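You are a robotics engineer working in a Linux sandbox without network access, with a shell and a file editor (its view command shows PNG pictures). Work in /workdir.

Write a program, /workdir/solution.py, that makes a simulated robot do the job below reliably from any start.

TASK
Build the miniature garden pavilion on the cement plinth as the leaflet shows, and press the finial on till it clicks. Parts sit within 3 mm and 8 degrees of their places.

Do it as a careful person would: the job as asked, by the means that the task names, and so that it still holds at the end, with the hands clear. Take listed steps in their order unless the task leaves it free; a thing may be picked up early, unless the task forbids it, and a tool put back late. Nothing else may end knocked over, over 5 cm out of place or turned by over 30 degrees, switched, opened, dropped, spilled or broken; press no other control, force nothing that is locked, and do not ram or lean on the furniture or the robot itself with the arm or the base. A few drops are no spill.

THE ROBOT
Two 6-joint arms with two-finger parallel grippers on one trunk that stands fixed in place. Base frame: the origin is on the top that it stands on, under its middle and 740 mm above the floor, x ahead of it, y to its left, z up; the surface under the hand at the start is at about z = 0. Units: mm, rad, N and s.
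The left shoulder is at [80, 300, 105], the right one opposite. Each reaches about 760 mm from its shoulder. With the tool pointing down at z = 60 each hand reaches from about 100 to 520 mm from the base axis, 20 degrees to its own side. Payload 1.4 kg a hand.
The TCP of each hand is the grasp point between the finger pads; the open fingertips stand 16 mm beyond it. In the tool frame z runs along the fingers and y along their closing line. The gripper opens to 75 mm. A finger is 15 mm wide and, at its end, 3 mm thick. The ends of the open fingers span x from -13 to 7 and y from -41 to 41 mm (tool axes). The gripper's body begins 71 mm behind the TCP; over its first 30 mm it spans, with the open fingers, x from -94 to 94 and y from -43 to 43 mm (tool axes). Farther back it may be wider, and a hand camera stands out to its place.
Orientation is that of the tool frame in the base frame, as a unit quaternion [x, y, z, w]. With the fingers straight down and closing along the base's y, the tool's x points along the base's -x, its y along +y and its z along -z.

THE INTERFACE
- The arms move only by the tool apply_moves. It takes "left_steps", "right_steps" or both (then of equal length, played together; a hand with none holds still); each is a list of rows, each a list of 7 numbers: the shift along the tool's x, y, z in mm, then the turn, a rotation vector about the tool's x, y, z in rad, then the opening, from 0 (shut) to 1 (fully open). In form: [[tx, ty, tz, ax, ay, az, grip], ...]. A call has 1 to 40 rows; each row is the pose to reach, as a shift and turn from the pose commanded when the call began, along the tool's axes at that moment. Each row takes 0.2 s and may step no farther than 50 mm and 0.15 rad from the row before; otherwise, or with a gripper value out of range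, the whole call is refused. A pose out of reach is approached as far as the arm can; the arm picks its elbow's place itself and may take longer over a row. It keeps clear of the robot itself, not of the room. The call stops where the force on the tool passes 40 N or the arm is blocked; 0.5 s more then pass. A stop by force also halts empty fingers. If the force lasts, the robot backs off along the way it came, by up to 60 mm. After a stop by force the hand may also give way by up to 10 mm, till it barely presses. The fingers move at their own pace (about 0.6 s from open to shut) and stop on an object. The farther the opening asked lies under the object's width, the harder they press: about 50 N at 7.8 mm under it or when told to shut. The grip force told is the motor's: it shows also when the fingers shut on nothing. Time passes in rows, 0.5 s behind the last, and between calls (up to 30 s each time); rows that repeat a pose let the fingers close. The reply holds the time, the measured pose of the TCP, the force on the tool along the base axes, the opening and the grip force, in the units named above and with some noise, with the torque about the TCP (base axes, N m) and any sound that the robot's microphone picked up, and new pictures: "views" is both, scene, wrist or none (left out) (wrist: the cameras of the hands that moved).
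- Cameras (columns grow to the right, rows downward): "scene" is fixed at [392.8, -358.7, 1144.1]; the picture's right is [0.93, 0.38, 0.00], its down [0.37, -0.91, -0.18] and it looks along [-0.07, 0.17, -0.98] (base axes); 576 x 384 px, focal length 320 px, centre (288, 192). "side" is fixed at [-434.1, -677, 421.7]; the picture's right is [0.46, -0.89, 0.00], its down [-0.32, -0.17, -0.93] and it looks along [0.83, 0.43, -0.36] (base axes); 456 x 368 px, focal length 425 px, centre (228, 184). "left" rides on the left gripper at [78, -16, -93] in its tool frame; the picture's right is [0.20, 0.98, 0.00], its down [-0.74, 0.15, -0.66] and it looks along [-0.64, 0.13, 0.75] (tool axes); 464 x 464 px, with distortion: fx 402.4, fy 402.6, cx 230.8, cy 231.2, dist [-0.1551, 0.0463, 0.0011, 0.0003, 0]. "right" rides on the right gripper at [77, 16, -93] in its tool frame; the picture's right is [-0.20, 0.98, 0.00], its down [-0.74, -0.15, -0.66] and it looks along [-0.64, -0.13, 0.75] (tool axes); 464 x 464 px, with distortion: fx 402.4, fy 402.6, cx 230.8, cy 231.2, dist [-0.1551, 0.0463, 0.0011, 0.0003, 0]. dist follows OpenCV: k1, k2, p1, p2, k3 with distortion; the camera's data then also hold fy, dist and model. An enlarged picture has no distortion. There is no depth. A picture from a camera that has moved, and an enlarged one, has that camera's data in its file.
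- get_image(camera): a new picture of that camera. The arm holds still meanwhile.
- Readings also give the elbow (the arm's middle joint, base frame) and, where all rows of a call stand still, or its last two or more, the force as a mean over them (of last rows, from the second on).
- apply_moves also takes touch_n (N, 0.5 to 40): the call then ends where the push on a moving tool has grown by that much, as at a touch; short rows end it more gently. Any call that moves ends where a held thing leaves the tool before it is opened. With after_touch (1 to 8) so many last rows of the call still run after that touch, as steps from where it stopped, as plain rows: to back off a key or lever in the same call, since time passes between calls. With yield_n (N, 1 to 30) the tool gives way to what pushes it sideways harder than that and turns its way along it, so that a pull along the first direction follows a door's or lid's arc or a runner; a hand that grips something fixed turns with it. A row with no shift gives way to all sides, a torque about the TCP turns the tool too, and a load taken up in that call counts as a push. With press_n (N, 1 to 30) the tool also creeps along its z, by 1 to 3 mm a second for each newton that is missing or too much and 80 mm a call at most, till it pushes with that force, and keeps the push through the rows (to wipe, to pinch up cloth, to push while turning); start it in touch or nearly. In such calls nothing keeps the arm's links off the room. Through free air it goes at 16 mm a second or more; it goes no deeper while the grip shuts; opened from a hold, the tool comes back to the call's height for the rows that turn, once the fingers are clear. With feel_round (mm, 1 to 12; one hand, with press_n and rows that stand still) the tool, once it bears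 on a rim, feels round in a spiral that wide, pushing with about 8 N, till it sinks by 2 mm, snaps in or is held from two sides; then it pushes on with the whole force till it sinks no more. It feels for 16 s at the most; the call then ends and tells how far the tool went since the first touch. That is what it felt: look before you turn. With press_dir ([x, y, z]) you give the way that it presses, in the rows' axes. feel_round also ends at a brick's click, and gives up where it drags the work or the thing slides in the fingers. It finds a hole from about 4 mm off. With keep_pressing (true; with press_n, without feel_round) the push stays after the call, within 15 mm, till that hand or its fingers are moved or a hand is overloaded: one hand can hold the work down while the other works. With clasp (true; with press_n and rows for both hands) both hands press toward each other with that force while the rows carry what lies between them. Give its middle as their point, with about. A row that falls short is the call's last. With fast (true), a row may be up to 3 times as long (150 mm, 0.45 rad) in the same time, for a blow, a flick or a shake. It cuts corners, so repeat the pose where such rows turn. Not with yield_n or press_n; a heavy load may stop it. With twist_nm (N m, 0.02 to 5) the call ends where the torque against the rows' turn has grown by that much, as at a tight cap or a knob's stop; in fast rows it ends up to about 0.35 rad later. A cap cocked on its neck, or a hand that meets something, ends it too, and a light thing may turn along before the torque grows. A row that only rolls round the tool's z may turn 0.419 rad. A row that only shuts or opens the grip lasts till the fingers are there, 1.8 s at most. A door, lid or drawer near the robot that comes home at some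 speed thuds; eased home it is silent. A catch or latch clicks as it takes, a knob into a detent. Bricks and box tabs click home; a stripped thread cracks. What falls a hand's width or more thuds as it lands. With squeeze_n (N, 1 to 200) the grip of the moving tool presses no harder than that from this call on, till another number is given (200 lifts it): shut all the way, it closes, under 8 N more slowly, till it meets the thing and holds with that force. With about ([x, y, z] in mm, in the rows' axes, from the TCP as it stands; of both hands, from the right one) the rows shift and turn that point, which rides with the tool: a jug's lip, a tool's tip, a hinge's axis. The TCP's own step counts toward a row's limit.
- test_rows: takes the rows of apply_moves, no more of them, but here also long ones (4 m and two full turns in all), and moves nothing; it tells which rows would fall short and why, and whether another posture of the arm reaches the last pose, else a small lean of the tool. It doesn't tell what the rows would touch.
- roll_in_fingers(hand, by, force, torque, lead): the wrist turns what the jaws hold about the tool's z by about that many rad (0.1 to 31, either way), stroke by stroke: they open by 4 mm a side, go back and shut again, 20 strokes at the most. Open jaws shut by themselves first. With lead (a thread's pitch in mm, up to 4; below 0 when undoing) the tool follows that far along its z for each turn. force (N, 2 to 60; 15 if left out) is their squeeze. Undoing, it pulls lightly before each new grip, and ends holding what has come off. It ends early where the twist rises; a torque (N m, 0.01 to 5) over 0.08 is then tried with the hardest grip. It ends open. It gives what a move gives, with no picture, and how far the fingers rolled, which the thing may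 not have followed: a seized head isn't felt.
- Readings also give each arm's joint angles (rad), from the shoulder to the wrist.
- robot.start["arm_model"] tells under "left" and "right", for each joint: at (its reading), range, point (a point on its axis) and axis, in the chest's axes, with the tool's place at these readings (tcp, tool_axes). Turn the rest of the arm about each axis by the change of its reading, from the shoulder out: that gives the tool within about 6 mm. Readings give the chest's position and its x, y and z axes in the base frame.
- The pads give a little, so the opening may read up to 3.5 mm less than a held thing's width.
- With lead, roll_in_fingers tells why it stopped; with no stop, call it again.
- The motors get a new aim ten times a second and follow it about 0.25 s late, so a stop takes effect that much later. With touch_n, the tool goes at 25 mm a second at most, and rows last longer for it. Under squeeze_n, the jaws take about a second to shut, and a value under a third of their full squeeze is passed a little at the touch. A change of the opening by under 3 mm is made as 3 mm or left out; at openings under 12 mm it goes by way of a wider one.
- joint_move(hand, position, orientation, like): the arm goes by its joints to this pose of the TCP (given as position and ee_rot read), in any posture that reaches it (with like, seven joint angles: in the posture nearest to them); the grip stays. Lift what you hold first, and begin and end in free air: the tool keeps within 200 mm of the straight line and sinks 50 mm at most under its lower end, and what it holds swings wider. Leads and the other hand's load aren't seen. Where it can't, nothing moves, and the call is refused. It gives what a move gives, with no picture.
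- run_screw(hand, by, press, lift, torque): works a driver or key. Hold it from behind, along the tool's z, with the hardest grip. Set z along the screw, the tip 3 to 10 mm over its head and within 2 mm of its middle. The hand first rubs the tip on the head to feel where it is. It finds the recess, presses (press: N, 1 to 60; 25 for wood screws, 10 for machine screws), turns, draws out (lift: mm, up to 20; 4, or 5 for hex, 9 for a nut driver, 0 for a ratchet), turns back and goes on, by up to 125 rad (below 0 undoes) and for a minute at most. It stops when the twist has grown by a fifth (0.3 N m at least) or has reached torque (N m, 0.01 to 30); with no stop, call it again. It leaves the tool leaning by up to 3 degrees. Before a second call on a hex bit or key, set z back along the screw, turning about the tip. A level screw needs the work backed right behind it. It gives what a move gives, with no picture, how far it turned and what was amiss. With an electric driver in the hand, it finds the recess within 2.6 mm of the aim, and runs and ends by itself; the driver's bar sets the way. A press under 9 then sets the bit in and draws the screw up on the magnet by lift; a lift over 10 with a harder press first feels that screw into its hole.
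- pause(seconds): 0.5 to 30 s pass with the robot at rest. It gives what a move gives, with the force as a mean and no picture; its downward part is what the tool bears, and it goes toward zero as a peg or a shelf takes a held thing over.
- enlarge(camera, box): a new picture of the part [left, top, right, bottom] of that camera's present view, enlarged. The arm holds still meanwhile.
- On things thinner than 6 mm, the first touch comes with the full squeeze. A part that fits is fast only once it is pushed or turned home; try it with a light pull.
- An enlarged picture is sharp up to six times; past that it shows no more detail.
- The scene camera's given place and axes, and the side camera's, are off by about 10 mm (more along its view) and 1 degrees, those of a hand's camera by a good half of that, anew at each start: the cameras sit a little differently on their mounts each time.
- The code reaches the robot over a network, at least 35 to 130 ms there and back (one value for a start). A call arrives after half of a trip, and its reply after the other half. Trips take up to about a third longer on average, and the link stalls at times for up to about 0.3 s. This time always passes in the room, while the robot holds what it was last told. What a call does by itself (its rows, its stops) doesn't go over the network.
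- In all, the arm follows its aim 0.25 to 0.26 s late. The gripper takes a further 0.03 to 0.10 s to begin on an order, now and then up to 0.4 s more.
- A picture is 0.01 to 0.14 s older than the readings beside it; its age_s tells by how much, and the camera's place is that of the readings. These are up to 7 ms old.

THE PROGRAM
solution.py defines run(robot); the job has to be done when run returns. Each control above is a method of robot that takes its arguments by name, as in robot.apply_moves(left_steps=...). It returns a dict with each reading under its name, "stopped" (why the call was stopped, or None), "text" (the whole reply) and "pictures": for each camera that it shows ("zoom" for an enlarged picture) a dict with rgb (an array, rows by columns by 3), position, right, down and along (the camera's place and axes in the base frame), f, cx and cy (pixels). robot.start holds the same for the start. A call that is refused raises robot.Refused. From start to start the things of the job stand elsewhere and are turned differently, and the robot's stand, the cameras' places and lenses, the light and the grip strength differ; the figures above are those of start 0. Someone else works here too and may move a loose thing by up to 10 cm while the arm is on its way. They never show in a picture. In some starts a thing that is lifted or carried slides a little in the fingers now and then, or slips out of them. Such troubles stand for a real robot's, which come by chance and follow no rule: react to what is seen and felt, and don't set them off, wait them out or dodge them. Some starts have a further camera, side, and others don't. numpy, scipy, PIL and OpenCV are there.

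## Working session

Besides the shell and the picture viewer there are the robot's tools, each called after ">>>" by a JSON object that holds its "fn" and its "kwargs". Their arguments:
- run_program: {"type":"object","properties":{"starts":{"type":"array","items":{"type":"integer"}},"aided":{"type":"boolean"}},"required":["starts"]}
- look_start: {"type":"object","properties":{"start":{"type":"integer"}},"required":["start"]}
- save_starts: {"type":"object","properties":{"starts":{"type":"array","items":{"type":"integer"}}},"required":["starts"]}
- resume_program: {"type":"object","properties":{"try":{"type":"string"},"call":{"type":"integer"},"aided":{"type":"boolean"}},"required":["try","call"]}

Start 0 reads:
t: 0.0
left_position: [398.0, 294.4, 117.8]
left_ee_rot: [-0.001, 1.0, -0.005, -0.001]
left_contact_force: [0.3, 0.0, -0.8]
left_ft_torque: [-0.01, -0.03, 0.0]
left_finger_gap: 75.0
left_grip_force: 0.0
left_joint angles: [0.01, 0.431, 0.0, 1.328, 1.384, 1.56, 0.01]
left_elbow: [190.1, 299.2, 345.0]
right_position: [397.7, -293.8, 125.1]
right_ee_rot: [0.001, 1.0, 0.007, -0.005]
right_contact_force: [0.3, 0.2, -0.8]
right_ft_torque: [0.0, -0.01, 0.04]
right_finger_gap: 75.0
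right_grip_force: 0.1
right_joint angles: [0.01, 0.442, 0.0, 1.285, 1.426, 1.557, 0.012]
right_elbow: [193.1, -299.0, 344.2]
chest position: [0.1, -0.1, 105.1]
chest axes: [[1.0, 0.0, 0.0], [0.0, 1.0, 0.0], [0.0, 0.0, 1.0]]
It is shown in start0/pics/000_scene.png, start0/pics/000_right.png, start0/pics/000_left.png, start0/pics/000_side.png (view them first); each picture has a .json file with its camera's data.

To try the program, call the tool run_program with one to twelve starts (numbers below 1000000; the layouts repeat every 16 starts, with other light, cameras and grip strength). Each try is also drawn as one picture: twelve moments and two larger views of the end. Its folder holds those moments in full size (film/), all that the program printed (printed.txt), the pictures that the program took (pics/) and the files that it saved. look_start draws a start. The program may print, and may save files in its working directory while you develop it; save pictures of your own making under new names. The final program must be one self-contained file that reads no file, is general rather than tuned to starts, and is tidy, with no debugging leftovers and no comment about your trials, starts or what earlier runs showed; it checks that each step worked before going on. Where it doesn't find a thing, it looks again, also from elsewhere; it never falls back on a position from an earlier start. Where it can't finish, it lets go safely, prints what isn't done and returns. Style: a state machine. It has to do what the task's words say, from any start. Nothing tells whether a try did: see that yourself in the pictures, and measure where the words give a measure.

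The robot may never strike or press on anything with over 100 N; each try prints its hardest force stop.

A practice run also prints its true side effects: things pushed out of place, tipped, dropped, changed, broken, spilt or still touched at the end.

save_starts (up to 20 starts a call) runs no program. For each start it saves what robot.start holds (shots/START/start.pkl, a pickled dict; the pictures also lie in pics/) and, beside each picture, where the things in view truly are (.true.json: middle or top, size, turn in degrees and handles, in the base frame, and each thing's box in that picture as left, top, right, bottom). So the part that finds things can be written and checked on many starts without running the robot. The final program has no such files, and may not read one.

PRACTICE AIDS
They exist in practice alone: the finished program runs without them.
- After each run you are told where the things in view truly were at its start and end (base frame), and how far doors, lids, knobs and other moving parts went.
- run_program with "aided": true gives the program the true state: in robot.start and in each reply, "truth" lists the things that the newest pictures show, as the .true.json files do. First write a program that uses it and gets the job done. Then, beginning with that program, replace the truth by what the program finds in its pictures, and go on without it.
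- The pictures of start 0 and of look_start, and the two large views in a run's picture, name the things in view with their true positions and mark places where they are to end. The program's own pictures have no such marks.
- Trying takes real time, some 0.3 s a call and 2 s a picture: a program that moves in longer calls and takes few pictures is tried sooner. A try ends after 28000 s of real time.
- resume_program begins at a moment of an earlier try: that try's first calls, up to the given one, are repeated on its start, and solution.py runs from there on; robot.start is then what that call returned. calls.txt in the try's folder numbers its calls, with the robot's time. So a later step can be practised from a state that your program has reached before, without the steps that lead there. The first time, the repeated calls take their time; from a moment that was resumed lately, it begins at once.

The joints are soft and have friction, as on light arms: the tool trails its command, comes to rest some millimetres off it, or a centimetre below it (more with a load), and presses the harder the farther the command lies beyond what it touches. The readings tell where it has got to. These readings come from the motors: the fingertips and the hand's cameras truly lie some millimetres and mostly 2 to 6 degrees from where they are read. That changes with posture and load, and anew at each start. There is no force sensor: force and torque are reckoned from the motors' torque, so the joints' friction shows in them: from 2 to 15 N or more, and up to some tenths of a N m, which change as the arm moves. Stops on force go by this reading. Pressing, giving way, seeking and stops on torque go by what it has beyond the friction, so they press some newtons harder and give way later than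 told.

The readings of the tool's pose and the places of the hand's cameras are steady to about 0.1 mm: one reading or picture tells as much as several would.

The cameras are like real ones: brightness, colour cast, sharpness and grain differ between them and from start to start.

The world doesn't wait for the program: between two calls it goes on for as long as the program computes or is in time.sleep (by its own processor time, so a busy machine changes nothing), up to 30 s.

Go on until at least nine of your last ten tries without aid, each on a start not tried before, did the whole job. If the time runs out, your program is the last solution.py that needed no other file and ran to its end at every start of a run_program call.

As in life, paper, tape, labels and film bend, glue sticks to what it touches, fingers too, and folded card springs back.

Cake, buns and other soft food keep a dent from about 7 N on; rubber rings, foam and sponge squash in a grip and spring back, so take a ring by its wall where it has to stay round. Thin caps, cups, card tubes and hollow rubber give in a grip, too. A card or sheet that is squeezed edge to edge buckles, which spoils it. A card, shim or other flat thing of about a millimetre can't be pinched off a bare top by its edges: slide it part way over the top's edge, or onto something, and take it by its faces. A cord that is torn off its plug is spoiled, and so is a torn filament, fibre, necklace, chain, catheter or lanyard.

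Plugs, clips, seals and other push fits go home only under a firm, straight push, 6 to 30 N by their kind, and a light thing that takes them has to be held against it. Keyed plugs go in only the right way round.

```bash
cd /workdir; ls -laR . | head -60; cat start0/pics/*.json | head -150; nproc; free -g; python3 -c "import numpy, scipy, cv2, PIL; print(numpy.__version__, scipy.__version__, cv2.__version__, PIL.__version__)"; python3 --version
```

```text
.:
total 16
drwxr-xr-x  4 agent agent 4096 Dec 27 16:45 .
drwxr-xr-x 22 root  root  4096 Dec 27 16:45 ..
drwxr-xr-x  2 agent agent 4096 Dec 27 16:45 pics
drwxr-xr-x  3 agent agent 4096 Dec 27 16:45 start0

./pics:
total 8
drwxr-xr-x 2 agent agent 4096 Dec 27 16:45 .
drwxr-xr-x 4 agent agent 4096 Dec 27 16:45 ..

./start0:
total 12
drwxr-xr-x 3 agent agent 4096 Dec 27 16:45 .
drwxr-xr-x 4 agent agent 4096 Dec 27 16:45 ..
drwxr-xr-x 2 agent agent 4096 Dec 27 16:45 pics

./start0/pics:
total 1104
drwxr-xr-x 2 agent agent   4096 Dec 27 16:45 .
drwxr-xr-x 3 agent agent   4096 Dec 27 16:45 ..
-rw-r--r-- 1 agent agent    273 Jan  1  1970 000_left.json
-rw-r--r-- 1 agent agent 297904 Jan  1  1970 000_left.png
-rw-r--r-- 1 agent agent    275 Jan  1  1970 000_right.json
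-rw-r--r-- 1 agent agent 244470 Jan  1  1970 000_right.png
-rw-r--r-- 1 agent agent    194 Jan  1  1970 000_scene.json
-rw-r--r-- 1 agent agent 295407 Jan  1  1970 000_scene.png
-rw-r--r-- 1 agent agent    196 Jan  1  1970 000_side.json
-rw-r--r-- 1 agent agent 261190 Jan  1  1970 000_side.png
{"position": [320.3, 278.8, 211.7], "right": [-0.2065, 0.9783, -0.0108], "down": [0.7389, 0.1632, 0.6537], "along": [0.6414, 0.127, -0.7566], "f": 402.4, "cx": 230.8, "cy": 231.2, "fy": 402.6, "dist": [-0.1551, 0.0463, 0.0011, 0.0003, 0], "model": "radial", "age_s": 0.031}{"position": [321.9, -279.6, 220.0], "right": [0.2033, 0.9791, 0.0102], "down": [0.7459, -0.1617, 0.6461], "along": [0.6342, -0.1238, -0.7632], "f": 402.4, "cx": 230.8, "cy": 231.2, "fy": 402.6, "dist": [-0.1551, 0.0463, 0.0011, 0.0003, 0], "model": "radial", "age_s": 0.033}{"position": [392.8, -358.7, 1144.1], "right": [0.9252, 0.3795, 0.0], "down": [0.3733, -0.91, -0.1807], "along": [-0.0686, 0.1671, -0.9835], "f": 320.5, "cx": 288.0, "cy": 192.0, "age_s": 0.036}{"position": [-434.1, -677.0, 421.7], "right": [0.4615, -0.8871, 0.0], "down": [-0.3215, -0.1672, -0.932], "along": [0.8268, 0.4301, -0.3624], "f": 425.2, "cx": 228.0, "cy": 184.0, "age_s": 0.023}2
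               total        used        free      shared  buff/cache   available
Mem:               3           0           3           0           0           3
Swap:              0           0           0
2.3.5 1.16.1 4.12.0 12.3.0
Python 3.13.15
```

View /workdir/start0/pics/000_scene.png

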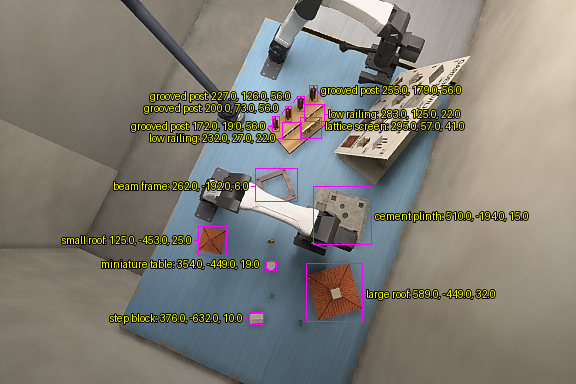

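View /workdir/start0/pics/000_right.png

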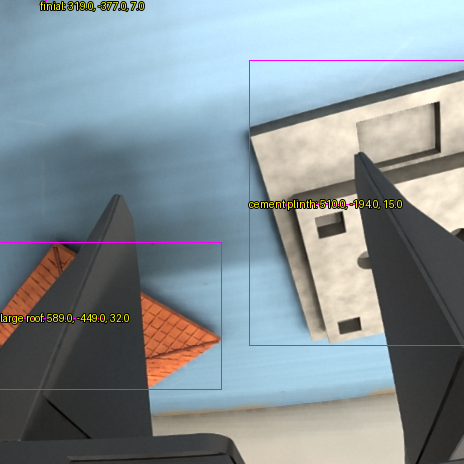

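View /workdir/start0/pics/000_left.png

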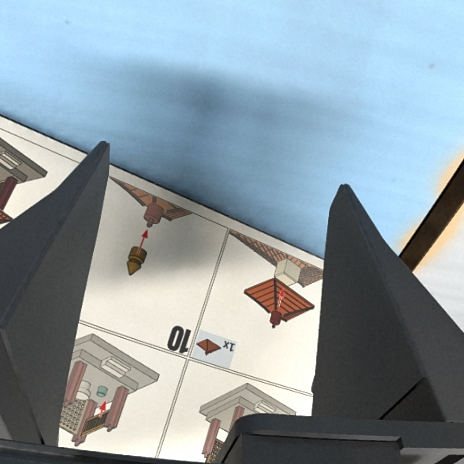

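View /workdir/start0/pics/000_side.png

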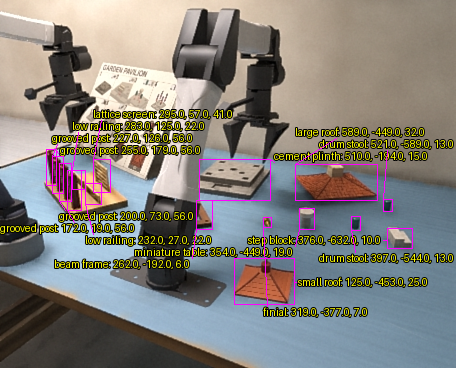

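>>> {"fn": "save_starts", "kwargs": {"starts": [0,1,2,3,4,5,6,7,8,9,10,11,12,13,14,15]}}

```text
shots/0: start.pkl, pics/000_scene.true.json, pics/000_right.true.json, pics/000_left.true.json, pics/000_side.true.json
shots/1: start.pkl, pics/000_scene.true.json, pics/000_right.true.json, pics/000_left.true.json, pics/000_side.true.json
shots/2: start.pkl, pics/000_scene.true.json, pics/000_right.true.json, pics/000_left.true.json, pics/000_side.true.json
shots/3: start.pkl, pics/000_scene.true.json, pics/000_right.true.json, pics/000_left.true.json, pics/000_side.true.json
shots/4: start.pkl, pics/000_scene.true.json, pics/000_right.true.json, pics/000_left.true.json, pics/000_side.true.json
shots/5: start.pkl, pics/000_scene.true.json, pics/000_right.true.json, pics/000_left.true.json, pics/000_side.true.json
shots/6: start.pkl, pics/000_scene.true.json, pics/000_right.true.json, pics/000_left.true.json, pics/000_side.true.json
shots/7: start.pkl, pics/000_scene.true.json, pics/000_right.true.json, pics/000_left.true.json, pics/000_side.true.json
shots/8: start.pkl, pics/000_scene.true.json, pics/000_right.true.json, pics/000_left.true.json, pics/000_side.true.json
shots/9: start.pkl, pics/000_scene.true.json, pics/000_right.true.json, pics/000_left.true.json, pics/000_side.true.json
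shots/10: start.pkl, pics/000_scene.true.json, pics/000_right.true.json, pics/000_left.true.json, pics/000_side.true.json
shots/11: start.pkl, pics/000_scene.true.json, pics/000_right.true.json, pics/000_left.true.json, pics/000_side.true.json
shots/12: start.pkl, pics/000_scene.true.json, pics/000_right.true.json, pics/000_left.true.json, pics/000_side.true.json
shots/13: start.pkl, pics/000_scene.true.json, pics/000_right.true.json, pics/000_left.true.json, pics/000_side.true.json
shots/14: start.pkl, pics/000_scene.true.json, pics/000_right.true.json, pics/000_left.true.json, pics/000_side.true.json
shots/15: start.pkl, pics/000_scene.true.json, pics/000_right.true.json, pics/000_left.true.json, pics/000_side.true.json
```

>>> {"fn": "look_start", "kwargs": {"start": 1}}

```text
t: 0.0
left_position: [397.9, 293.3, 116.0]
left_ee_rot: [-0.001, 1.0, -0.006, -0.002]
left_contact_force: [-0.9, -0.2, 0.9]
left_ft_torque: [-0.01, 0.04, -0.02]
left_finger_gap: 74.9
left_grip_force: 0.0
left_joint angles: [0.012, 0.433, 0.0, 1.332, 1.381, 1.559, 0.014]
left_elbow: [190.9, 298.1, 345.0]
right_position: [398.3, -294.8, 124.1]
right_ee_rot: [0.003, 1.0, 0.005, -0.004]
right_contact_force: [0.3, -0.3, -0.2]
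right_ft_torque: [0.0, 0.0, -0.02]
right_finger_gap: 74.9
right_grip_force: 0.0
right_joint angles: [0.009, 0.443, 0.0, 1.286, 1.422, 1.562, 0.014]
right_elbow: [193.1, -299.1, 344.1]
chest position: [0.0, -0.0, 105.1]
chest axes: [[1.0, 0.0, 0.0], [0.0, 1.0, 0.0], [0.0, 0.0, 1.0]]
pictures: runs/002_start1/pics/000_scene.png, runs/002_start1/pics/000_right.png, runs/002_start1/pics/000_left.png, runs/002_start1/pics/000_side.png
```

```bash
cd /workdir; ls -R shots/0 runs; cat shots/0/pics/000_scene.true.json; echo; cat shots/0/pics/000_side.true.json; python3 -c "
import pickle
s=pickle.load(open('shots/0/start.pkl','rb'))
for k,v in s.items():
    if k=='pictures':
        for c,p in v.items(): print(c,{a:(b if a!='rgb' else b.shape) for a,b in p.items()})
    else: print(k,v)
"
```

```text
runs:
002_start1

runs/002_start1:
pics

runs/002_start1/pics:
000_left.json
000_left.png
000_right.json
000_right.png
000_scene.json
000_scene.png
000_side.json
000_side.png

shots/0:
pics
start.pkl

shots/0/pics:
000_left.json
000_left.png
000_left.true.json
000_right.json
000_right.png
000_right.true.json
000_scene.json
000_scene.png
000_scene.true.json
000_side.json
000_side.png
000_side.true.json
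{"time_s": 0.0, "things": [{"name": "cement plinth", "centre": [510.0, -194.0, 15.0], "size": [164.0, 194.0, 30.0], "yaw": -82.0, "tilt": 0, "foot_top_z": [0.0, 30.0], "box": [313, 186, 371, 244]}, {"name": "step block", "centre": [376.0, -632.0, 10.0], "size": [46.0, 32.0, 20.0], "yaw": 25.0, "tilt": 0, "foot_top_z": [0.0, 20.0], "box": [249, 312, 263, 324]}, {"name": "miniature table", "centre": [354.0, -449.0, 19.0], "size": [31.0, 31.0, 37.0], "yaw": 28.0, "tilt": 0, "foot_top_z": [0.0, 37.0], "box": [266, 261, 276, 270]}, {"name": "drum stool", "centre": [397.0, -544.0, 13.0], "size": [16.0, 16.0, 25.0], "yaw": -108.0, "tilt": 0, "foot_top_z": [0.0, 25.0]}, {"name": "drum stool", "centre": [521.0, -589.0, 13.0], "size": [16.0, 16.0, 25.0], "yaw": 21.0, "tilt": 0, "foot_top_z": [0.0, 25.0]}, {"name": "grooved post", "centre": [255.0, 179.0, 56.0], "size": [16.0, 16.0, 100.0], "yaw": -117.0, "tilt": 0, "foot_top_z": [6.0, 106.0], "box": [309, 85, 317, 101]}, {"name": "grooved post", "centre": [227.0, 126.0, 56.0], "size": [16.0, 16.0, 100.0], "yaw": -117.0, "tilt": 0, "foot_top_z": [6.0, 106.0], "box": [297, 96, 304, 111]}, {"name": "grooved post", "centre": [200.0, 73.0, 56.0], "size": [16.0, 16.0, 100.0], "yaw": -117.0, "tilt": 0, "foot_top_z": [6.0, 106.0], "box": [285, 106, 291, 121]}, {"name": "grooved post", "centre": [172.0, 19.0, 56.0], "size": [16.0, 16.0, 100.0], "yaw": -117.0, "tilt": 0, "foot_top_z": [6.0, 106.0], "box": [272, 116, 279, 131]}, {"name": "low railing", "centre": [283.0, 125.0, 22.0], "size": [91.0, 4.0, 32.0], "yaw": -117.0, "tilt": 0, "foot_top_z": [6.0, 38.0], "box": [304, 104, 324, 121]}, {"name": "low railing", "centre": [232.0, 27.0, 22.0], "size": [91.0, 4.0, 32.0], "yaw": -117.0, "tilt": 0, "foot_top_z": [6.0, 38.0], "box": [282, 122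, 301, 139]}, {"name": "lattice screen", "centre": [295.0, 57.0, 41.0], "size": [91.0, 4.0, 70.0], "yaw": -117.0, "tilt": 0, "foot_top_z": [6.0, 76.0], "box": [300, 117, 321, 138]}, {"name": "beam frame", "centre": [262.0, -192.0, 6.0], "size": [118.0, 118.0, 12.0], "yaw": 44.0, "tilt": 0, "foot_top_z": [0.0, 12.0], "box": [255, 168, 297, 201]}, {"name": "large roof", "centre": [589.0, -449.0, 32.0], "size": [156.0, 156.0, 64.0], "yaw": -143.0, "tilt": 0, "foot_top_z": [0.0, 64.0], "box": [306, 263, 362, 321]}, {"name": "small roof", "centre": [125.0, -453.0, 25.0], "size": [86.0, 86.0, 49.0], "yaw": 103.0, "tilt": 0, "foot_top_z": [0.0, 49.0], "box": [198, 226, 226, 255]}, {"name": "finial", "centre": [319.0, -377.0, 7.0], "size": [15.0, 15.0, 27.0], "yaw": -143.0, "tilt": 97, "foot_top_z": [-2.0, 16.0]}]}
{"time_s": 0.0, "things": [{"name": "cement plinth", "centre": [510.0, -194.0, 15.0], "size": [164.0, 194.0, 30.0], "yaw": -82.0, "tilt": 0, "foot_top_z": [0.0, 30.0], "box": [199, 159, 270, 200]}, {"name": "step block", "centre": [376.0, -632.0, 10.0], "size": [46.0, 32.0, 20.0], "yaw": 25.0, "tilt": 0, "foot_top_z": [0.0, 20.0], "box": [387, 228, 412, 248]}, {"name": "miniature table", "centre": [354.0, -449.0, 19.0], "size": [31.0, 31.0, 37.0], "yaw": 28.0, "tilt": 0, "foot_top_z": [0.0, 37.0], "box": [299, 208, 314, 229]}, {"name": "drum stool", "centre": [397.0, -544.0, 13.0], "size": [16.0, 16.0, 25.0], "yaw": -108.0, "tilt": 0, "foot_top_z": [0.0, 25.0], "box": [351, 216, 360, 230]}, {"name": "drum stool", "centre": [521.0, -589.0, 13.0], "size": [16.0, 16.0, 25.0], "yaw": 21.0, "tilt": 0, "foot_top_z": [0.0, 25.0], "box": [383, 199, 392, 211]}, {"name": "grooved post", "centre": [255.0, 179.0, 56.0], "size": [16.0, 16.0, 100.0], "yaw": -117.0, "tilt": 0, "foot_top_z":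 [6.0, 106.0], "box": [46, 149, 56, 185]}, {"name": "grooved post", "centre": [227.0, 126.0, 56.0], "size": [16.0, 16.0, 100.0], "yaw": -117.0, "tilt": 0, "foot_top_z": [6.0, 106.0], "box": [52, 156, 63, 193]}, {"name": "grooved post", "centre": [200.0, 73.0, 56.0], "size": [16.0, 16.0, 100.0], "yaw": -117.0, "tilt": 0, "foot_top_z": [6.0, 106.0], "box": [59, 163, 71, 201]}, {"name": "grooved post", "centre": [172.0, 19.0, 56.0], "size": [16.0, 16.0, 100.0], "yaw": -117.0, "tilt": 0, "foot_top_z": [6.0, 106.0], "box": [67, 170, 81, 210]}, {"name": "low railing", "centre": [283.0, 125.0, 22.0], "size": [91.0, 4.0, 32.0], "yaw": -117.0, "tilt": 0, "foot_top_z": [6.0, 38.0], "box": [72, 170, 85, 189]}, {"name": "low railing", "centre": [232.0, 27.0, 22.0], "size": [91.0, 4.0, 32.0], "yaw": -117.0, "tilt": 0, "foot_top_z": [6.0, 38.0], "box": [85, 183, 101, 204]}, {"name": "lattice screen", "centre": [295.0, 57.0, 41.0], "size": [91.0, 4.0, 70.0], "yaw": -117.0, "tilt": 0, "foot_top_z": [6.0, 76.0], "box": [93, 159, 110, 192]}, {"name": "beam frame", "centre": [262.0, -192.0, 6.0], "size": [118.0, 118.0, 12.0], "yaw": 44.0, "tilt": 0, "foot_top_z": [0.0, 12.0], "box": [196, 200, 212, 229]}, {"name": "large roof", "centre": [589.0, -449.0, 32.0], "size": [156.0, 156.0, 64.0], "yaw": -143.0, "tilt": 0, "foot_top_z": [0.0, 64.0], "box": [295, 164, 377, 200]}, {"name": "small roof", "centre": [125.0, -453.0, 25.0], "size": [86.0, 86.0, 49.0], "yaw": 103.0, "tilt": 0, "foot_top_z": [0.0, 49.0], "box": [234, 258, 294, 304]}, {"name": "finial", "centre": [319.0, -377.0, 7.0], "size": [15.0, 15.0, 27.0], "yaw": -143.0, "tilt": 97, "foot_top_z": [-2.0, 16.0], "box": [263, 217, 271, 227]}]}stopped None
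text t: 0.0
left_position: [398.0, 294.4, 117.8]
left_ee_rot: [-0.001, 1.0, -0.005, -0.001]
left_contact_force: [0.3, 0.0, -0.8]
left_ft_torque: [-0.01, -0.03, 0.0]
left_finger_gap: 75.0
left_grip_force: 0.0
left_joint angles: [0.01, 0.431, 0.0, 1.328, 1.384, 1.56, 0.01]
left_elbow: [190.1, 299.2, 345.0]
right_position: [397.7, -293.8, 125.1]
right_ee_rot: [0.001, 1.0, 0.007, -0.005]
right_contact_force: [0.3, 0.2, -0.8]
right_ft_torque: [0.0, -0.01, 0.04]
right_finger_gap: 75.0
right_grip_force: 0.1
right_joint angles: [0.01, 0.442, 0.0, 1.285, 1.426, 1.557, 0.012]
right_elbow: [193.1, -299.0, 344.2]
chest position: [0.1, -0.1, 105.1]
chest axes: [[1.0, 0.0, 0.0], [0.0, 1.0, 0.0], [0.0, 0.0, 1.0]]
t 0.0
left_position [398.0, 294.4, 117.8]
left_ee_rot [-0.001, 1.0, -0.005, -0.001]
left_contact_force [0.3, 0.0, -0.8]
left_ft_torque [-0.01, -0.03, 0.0]
left_finger_gap 75.0
left_grip_force 0.0
left_joint angles [0.01, 0.431, 0.0, 1.328, 1.384, 1.56, 0.01]
left_elbow [190.1, 299.2, 345.0]
right_position [397.7, -293.8, 125.1]
right_ee_rot [0.001, 1.0, 0.007, -0.005]
right_contact_force [0.3, 0.2, -0.8]
right_ft_torque [0.0, -0.01, 0.04]
right_finger_gap 75.0
right_grip_force 0.1
right_joint angles [0.01, 0.442, 0.0, 1.285, 1.426, 1.557, 0.012]
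right_elbow [193.1, -299.0, 344.2]
chest position [0.1, -0.1, 105.1]
chest axes [[1.0, 0.0, 0.0], [0.0, 1.0, 0.0], [0.0, 0.0, 1.0]]
scene {'position': array([ 392.8, -358.7, 1144.1]), 'right': array([0.9252, 0.3795, 0.    ]), 'down': array([ 0.3733, -0.91  , -0.1807]), 'along': array([-0.0686,  0.1671, -0.9835]), 'f': 320.5, 'cx': 288.0, 'cy': 192.0, 'age_s': 0.036, 'rgb': (384, 576, 3)}
right {'position': array([ 321.9, -279.6,  220. ]), 'right': array([0.2033, 0.9791, 0.0102]), 'down': array([ 0.7459, -0.1617,  0.6461]), 'along': array([ 0.6342, -0.1238, -0.7632]), 'f': 402.4, 'cx': 230.8, 'cy': 231.2, 'fy': 402.6, 'dist': array([-0.1551,  0.0463,  0.0011,  0.0003,  0.    ]), 'model': 'radial', 'age_s': 0.033, 'rgb': (464, 464, 3)}
left {'position': array([320.3, 278.8, 211.7]), 'right': array([-0.2065,  0.9783, -0.0108]), 'down': array([0.7389, 0.1632, 0.6537]), 'along': array([ 0.6414,  0.127 , -0.7566]), 'f': 402.4, 'cx': 230.8, 'cy': 231.2, 'fy': 402.6, 'dist': array([-0.1551,  0.0463,  0.0011,  0.0003,  0.    ]), 'model': 'radial', 'age_s': 0.031, 'rgb': (464, 464, 3)}
side {'position': array([-434.1, -677. ,  421.7]), 'right': array([ 0.4615, -0.8871,  0.    ]), 'down': array([-0.3215, -0.1672, -0.932 ]), 'along': array([ 0.8268,  0.4301, -0.3624]), 'f': 425.2, 'cx': 228.0, 'cy': 184.0, 'age_s': 0.023, 'rgb': (368, 456, 3)}
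arm_model {'left': {'at': [0.00977, 0.4311, 0.0, 1.32767, 1.38352, 1.5598, 0.01134], 'range': [[-2.58309, 3.01942], [-1.53589, 2.05949], [0.0, 0.0], [0.03491, 3.05433], [-1.53589, 1.53589], [0.03491, 3.10669], [-2.05949, 2.05949]], 'point': [[60.0, 300.0, -40.9], [80.0, 299.8, 0.0], [80.0, 299.8, 0.0], [190.3, 298.7, 239.9], [442.2, 296.2, 253.0], [481.7, 295.9, 179.0], [442.1, 295.9, 143.7]], 'axis': [[0.0, 0.0, -1.0], [0.0097, 1.0, 0.0], [0.0, 0.0, 0.0], [0.0097, 1.0, 0.0], [0.0097, 1.0, 0.0], [1.0, -0.0098, -0.0008], [0.0009, 0.011, 0.9999]], 'slides': [False, False, False, False, False, False, False], 'tcp': [398.0, 294.4, 12.8], 'tool_axes': [[-1.0, -0.0016, 0.0009], [-0.0016, 0.9999, -0.011], [-0.0009, -0.011, -0.9999]]}, 'right': {'at': [0.01012, 0.44227, 0.0, 1.28456, 1.42541, 1.55753, 0.01257], 'range': [[-2.58309, 3.01942], [-1.53589, 2.05949], [0.0, 0.0], [0.03491, 3.05433], [-1.53589, 1.53589], [0.03491, 3.10669], [-2.05949, 2.05949]], 'point': [[60.0, -300.0, -40.9], [80.0, -299.8, 0.0], [80.0, -299.8, 0.0], [193.0, -298.6, 238.6], [444.3, -296.1, 259.9], [483.0, -295.7, 185.4], [443.2, -295.7, 150.6]], 'axis': [[0.0, 0.0, 1.0], [-0.0101, 1.0, 0.0], [0.0, 0.0, 0.0], [-0.0101, 1.0, 0.0], [-0.0101, 1.0, 0.0], [-0.9999, -0.0101, 0.0106], [-0.0107, 0.0131, -0.9999]], 'slides': [False, False, False, False, False, False, False], 'tcp': [397.7, -293.8, 20.1], 'tool_axes': [[-0.9999, 0.0026, 0.0107], [0.0027, 0.9999, 0.0131], [-0.0107, 0.0131, -0.9999]]}}
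```

View /workdir/runs/002_start1/pics/000_scene.png

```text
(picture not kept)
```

```bash
cd /workdir; mkdir -p tools view; cat > tools/sheet.py <<'E'
import pickle,numpy as np,cv2,json
for part in range(4):
    ims=[]
    for i in range(part*4,part*4+4):
        s=pickle.load(open(f'shots/{i}/start.pkl','rb'))
        p=s['pictures']['scene']
        im=p['rgb'][:,:,::-1].copy()
        print(i,list(s['pictures']),im.shape,p['position'],p['along'],p['f'], s['pictures']['left']['rgb'].shape, s['pictures']['left']['f'], s['left_position'], s['right_position'])
        im=cv2.resize(im,(864,576),interpolation=cv2.INTER_CUBIC)
        cv2.putText(im,str(i),(10,30),0,1,(0,0,255),2)
        ims.append(im)
    cv2.imwrite(f'view/sheet{part}.png',np.vstack([np.hstack(ims[:2]),np.hstack(ims[2:])]))
E
python3 tools/sheet.py
python3 - <<'E'
import json
for i in range(16):
    t=json.load(open(f'/workdir/shots/{i}/pics/000_scene.true.json'))
    print(i,'; '.join(f"{x['name'].split()[-1][:5]} {x['centre'][0]:.0f},{x['centre'][1]:.0f},{x['yaw']:.0f}" for x in t['things']))
E
```

```text
0 ['scene', 'right', 'left', 'side'] (384, 576, 3) [ 392.8 -358.7 1144.1] [-0.0686  0.1671 -0.9835] 320.5 (464, 464, 3) 402.4 [398.0, 294.4, 117.8] [397.7, -293.8, 125.1]
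1 ['scene', 'right', 'left', 'side'] (384, 576, 3) [ -34.6   36.  1066.6] [ 0.3423  0.0224 -0.9393] 386.5 (464, 464, 3) 402.4 [397.9, 293.3, 116.0] [398.3, -294.8, 124.1]
2 ['scene', 'right', 'left', 'side'] (384, 576, 3) [  -1.2 -293.6 1071.6] [ 0.3132  0.0957 -0.9448] 428.7 (464, 464, 3) 402.4 [397.0, 294.0, 117.2] [397.5, -294.8, 124.9]
3 ['scene', 'right', 'left', 'side'] (384, 576, 3) [ 457.1 -176.  1118.9] [-0.1539  0.2291 -0.9612] 288.7 (464, 464, 3) 402.4 [397.7, 293.3, 118.1] [398.2, -293.9, 125.1]
4 ['scene', 'right', 'left', 'side'] (384, 576, 3) [  19.4 -293.7 1082.6] [ 0.2872  0.2047 -0.9357] 430.8 (464, 464, 3) 402.4 [397.5, 293.3, 129.3] [394.8, -295.1, 129.3]
5 ['scene', 'right', 'left', 'side'] (384, 576, 3) [ -56.2  154.  1120.4] [ 0.2882 -0.0456 -0.9565] 523.7 (464, 464, 3) 402.4 [397.1, 293.6, 117.5] [397.4, -294.4, 124.9]
6 ['scene', 'right', 'left', 'side'] (384, 576, 3) [ 455.8 -208.5 1501.7] [-0.0786  0.1168 -0.99  ] 478.0 (464, 464, 3) 402.4 [398.5, 294.5, 110.6] [397.8, -294.3, 125.0]
7 ['scene', 'right', 'left', 'side'] (384, 576, 3) [  19.9  180.4 1108.8] [ 0.2366 -0.0922 -0.9672] 498.0 (464, 464, 3) 402.4 [397.4, 294.9, 117.8] [398.4, -294.0, 125.2]
8 ['scene', 'right', 'left', 'side'] (384, 576, 3) [  56.6 -220.6 1142.2] [ 0.1457  0.0197 -0.9891] 362.2 (464, 464, 3) 402.4 [398.0, 293.8, 116.6] [397.7, -294.4, 124.4]
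9 ['scene', 'right', 'left', 'side'] (384, 576, 3) [ 369.3 -123.  1173.1] [-0.1284 -0.0106 -0.9917] 466.8 (464, 464, 3) 402.4 [397.1, 294.4, 118.1] [398.4, -294.2, 125.6]
10 ['scene', 'right', 'left', 'side'] (384, 576, 3) [  63.2  211.6 1173.7] [ 0.1694  0.0318 -0.985 ] 415.8 (464, 464, 3) 402.4 [398.2, 293.1, 117.4] [398.0, -293.8, 124.9]
11 ['scene', 'right', 'left', 'side'] (384, 576, 3) [  -1.4 -216.4 1140. ] [ 0.2956  0.0376 -0.9546] 527.5 (464, 464, 3) 402.4 [397.6, 294.2, 118.2] [397.6, -294.7, 125.3]
12 ['scene', 'right', 'left', 'side'] (384, 576, 3) [ -47.4 -319.7 1150.8] [ 0.2432  0.091  -0.9657] 348.9 (464, 464, 3) 402.4 [397.0, 294.0, 117.3] [398.3, -294.8, 125.0]
13 ['scene', 'right', 'left', 'side'] (384, 576, 3) [ 568.3  171.6 1081.4] [-0.1585 -0.2071 -0.9654] 340.3 (464, 464, 3) 402.4 [397.6, 293.9, 117.1] [397.7, -294.6, 124.4]
14 ['scene', 'right', 'left', 'side'] (384, 576, 3) [ 342.3 -466.8 1145.5] [-0.0679  0.2851 -0.9561] 326.8 (464, 464, 3) 402.4 [398.4, 293.9, 130.8] [397.1, -294.5, 124.8]
15 ['scene', 'right', 'left', 'side'] (384, 576, 3) [ 359.1 -461.5 1453.4] [-0.0444  0.1648 -0.9853] 454.3 (464, 464, 3) 402.4 [397.6, 294.4, 117.2] [397.6, -294.7, 124.9]
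0 plint 510,-194,-82; block 376,-632,25; table 354,-449,28; stool 397,-544,-108; stool 521,-589,21; post 255,179,-117; post 227,126,-117; post 200,73,-117; post 172,19,-117; raili 283,125,-117; raili 232,27,-117; scree 295,57,-117; frame 262,-192,44; roof 589,-449,-143; roof 125,-453,103; finia 319,-377,-143
1 plint 190,-91,-91; block 353,-373,19; table 296,41,-15; stool 644,-73,149; stool 539,-352,-121; post 218,298,-94; post 214,238,-94; post 210,178,-94; post 206,118,-94; raili 266,260,-94; raili 258,150,-94; scree 304,202,-94; frame 416,309,-165; roof 427,-197,11; roof 451,-358,10; finia 267,-324,-25
2 plint 370,-185,-95; block 106,-116,-173; table 214,-366,-117; stool 218,-241,117; stool 476,-627,-148; post 259,132,-92; post 257,72,-92; post 256,12,-92; post 254,-48,-92; raili 308,96,-92; raili 305,-14,-92; scree 348,40,-92; frame 456,96,168; roof 592,-422,15; roof 321,-388,-162; finia 90,-554,118
3 plint 302,85,-88; block 464,14,109; table 353,-84,-114; stool 119,-145,121; stool 250,-199,-37; post 194,448,-92; post 191,388,-92; post 189,328,-92; post 187,268,-92; raili 242,412,-92; raili 238,302,-92; scree 282,355,-92; frame 391,264,-90; roof 499,-172,31; roof 393,-402,146; finia 267,-100,-83
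4 plint 283,-140,-10; block 170,-439,67; table 490,-135,-117; stool 548,-135,106; stool 588,-224,119; post 178,231,-98; post 169,171,-98; post 161,112,-98; post 152,52,-98; raili 222,189,-98; raili 207,80,-98; scree 256,128,-98; frame 394,159,81; roof 325,-363,-105; roof 407,-534,-158; finia 416,-206,-64
5 plint 216,-103,172; block 195,-351,146; table 260,-264,-37; stool 551,-329,-70; stool 438,-425,-128; post 154,224,-64; post 180,170,-64; post 206,116,-64; post 232,62,-64; raili 214,214,-64; raili 262,115,-64; scree 276,183,-64; frame 435,146,-112; roof 439,-175,-69; roof 269,-477,-56; finia 302,-353,49
6 plint 309,-80,-5; block 544,-131,65; table 337,-460,96; stool 456,-112,112; stool 369,-560,109; post 222,251,-87; post 226,191,-87; post 229,131,-87; post 232,72,-87; raili 274,219,-87; raili 280,109,-87; scree 319,166,-87; frame 439,123,-166; roof 391,-327,-101; roof 143,-430,-110; finia 531,-416,61
7 plint 411,-75,-96; block 205,16,-164; table 162,-341,64; stool 325,-233,107; stool 439,-465,80; post 200,276,-92; post 198,216,-92; post 196,156,-92; post 194,96,-92; raili 249,240,-92; raili 245,130,-92; scree 289,183,-92; frame 425,212,122; roof 372,-346,-96; roof 313,-522,-118; finia 550,-195,-75
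8 plint 402,-193,-175; block 222,-165,115; table 194,-375,17; stool 105,-503,-144; stool 218,-551,16; post 230,162,-95; post 225,102,-95; post 220,43,-95; post 216,-17,-95; raili 277,123,-95; raili 268,14,-95; scree 314,65,-95; frame 450,113,153; roof 604,-370,73; roof 342,-549,-36; finia 449,-332,75
9 plint 416,-223,85; block 231,-293,1; table 244,-209,102; stool 499,-475,4; stool 507,-550,-53; post 109,77,-58; post 141,26,-58; post 172,-25,-58; post 204,-76,-58; raili 170,73,-58; raili 228,-20,-58; scree 234,49,-58; frame 424,-24,-73; roof 341,-474,-16; roof 177,-534,76; finia 613,-528,-117
10 plint 495,204,179; block 286,204,-126; table 368,269,80; stool 210,125,-75; stool 198,-138,-96; post 165,543,-97; post 158,483,-97; post 151,424,-97; post 144,364,-97; raili 211,502,-97; raili 198,393,-97; scree 246,443,-97; frame 369,429,-17; roof 466,-31,32; roof 122,142,-148; finia 310,75,-40
11 plint 488,-225,-4; block 328,-163,146; table 193,-271,98; stool 399,-441,169; stool 334,-596,-3; post 165,117,-57; post 197,66,-57; post 230,16,-57; post 262,-35,-57; raili 226,114,-57; raili 285,22,-57; scree 291,91,-57; frame 452,60,84; roof 535,-521,112; roof 186,-424,74; finia 258,-627,56
12 plint 406,-209,-4; block 255,-486,60; table 272,-254,-131; stool 168,-619,-43; post 150,130,-80; post 160,71,-80; post 171,12,-80; post 181,-47,-80; raili 205,105,-80; raili 224,-4,-80; scree 256,58,-80; frame 434,105,-68; roof 417,-410,-88; roof 621,-477,-15; leafl 638,151,-86; holde 210,50,-80
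13 plint 353,-99,-101; block 202,-372,133; table 200,-219,52; stool 537,-457,-172; post 174,230,-76; post 188,171,-76; post 202,113,-76; post 216,55,-76; raili 231,207,-76; raili 257,101,-76; scree 284,164,-76; frame 443,134,-59; roof 414,-315,-88; roof 295,-464,-80; finia 541,-253,-136; holde 239,153,-76
14 plint 469,-163,6; block 303,-31,-43; table 312,-281,58; stool 230,-381,0; stool 347,-437,9; post 141,237,-83; post 149,178,-83; post 156,118,-83; post 163,59,-83; raili 195,209,-83; raili 209,99,-83; scree 244,159,-83; frame 414,139,70; roof 562,-413,-51; roof 252,-134,5; finia 320,-505,40
15 plint 340,-181,-97; block 308,-413,32; table 507,-465,61; stool 247,-453,87; stool 99,-469,-64; post 239,172,-113; post 216,117,-113; post 192,61,-113; post 169,6,-113; raili 271,120,-113; raili 229,19,-113; scree 289,53,-113; frame 450,23,-92; roof 574,-314,137; roof 380,-619,17; finia 305,-325,-12
```

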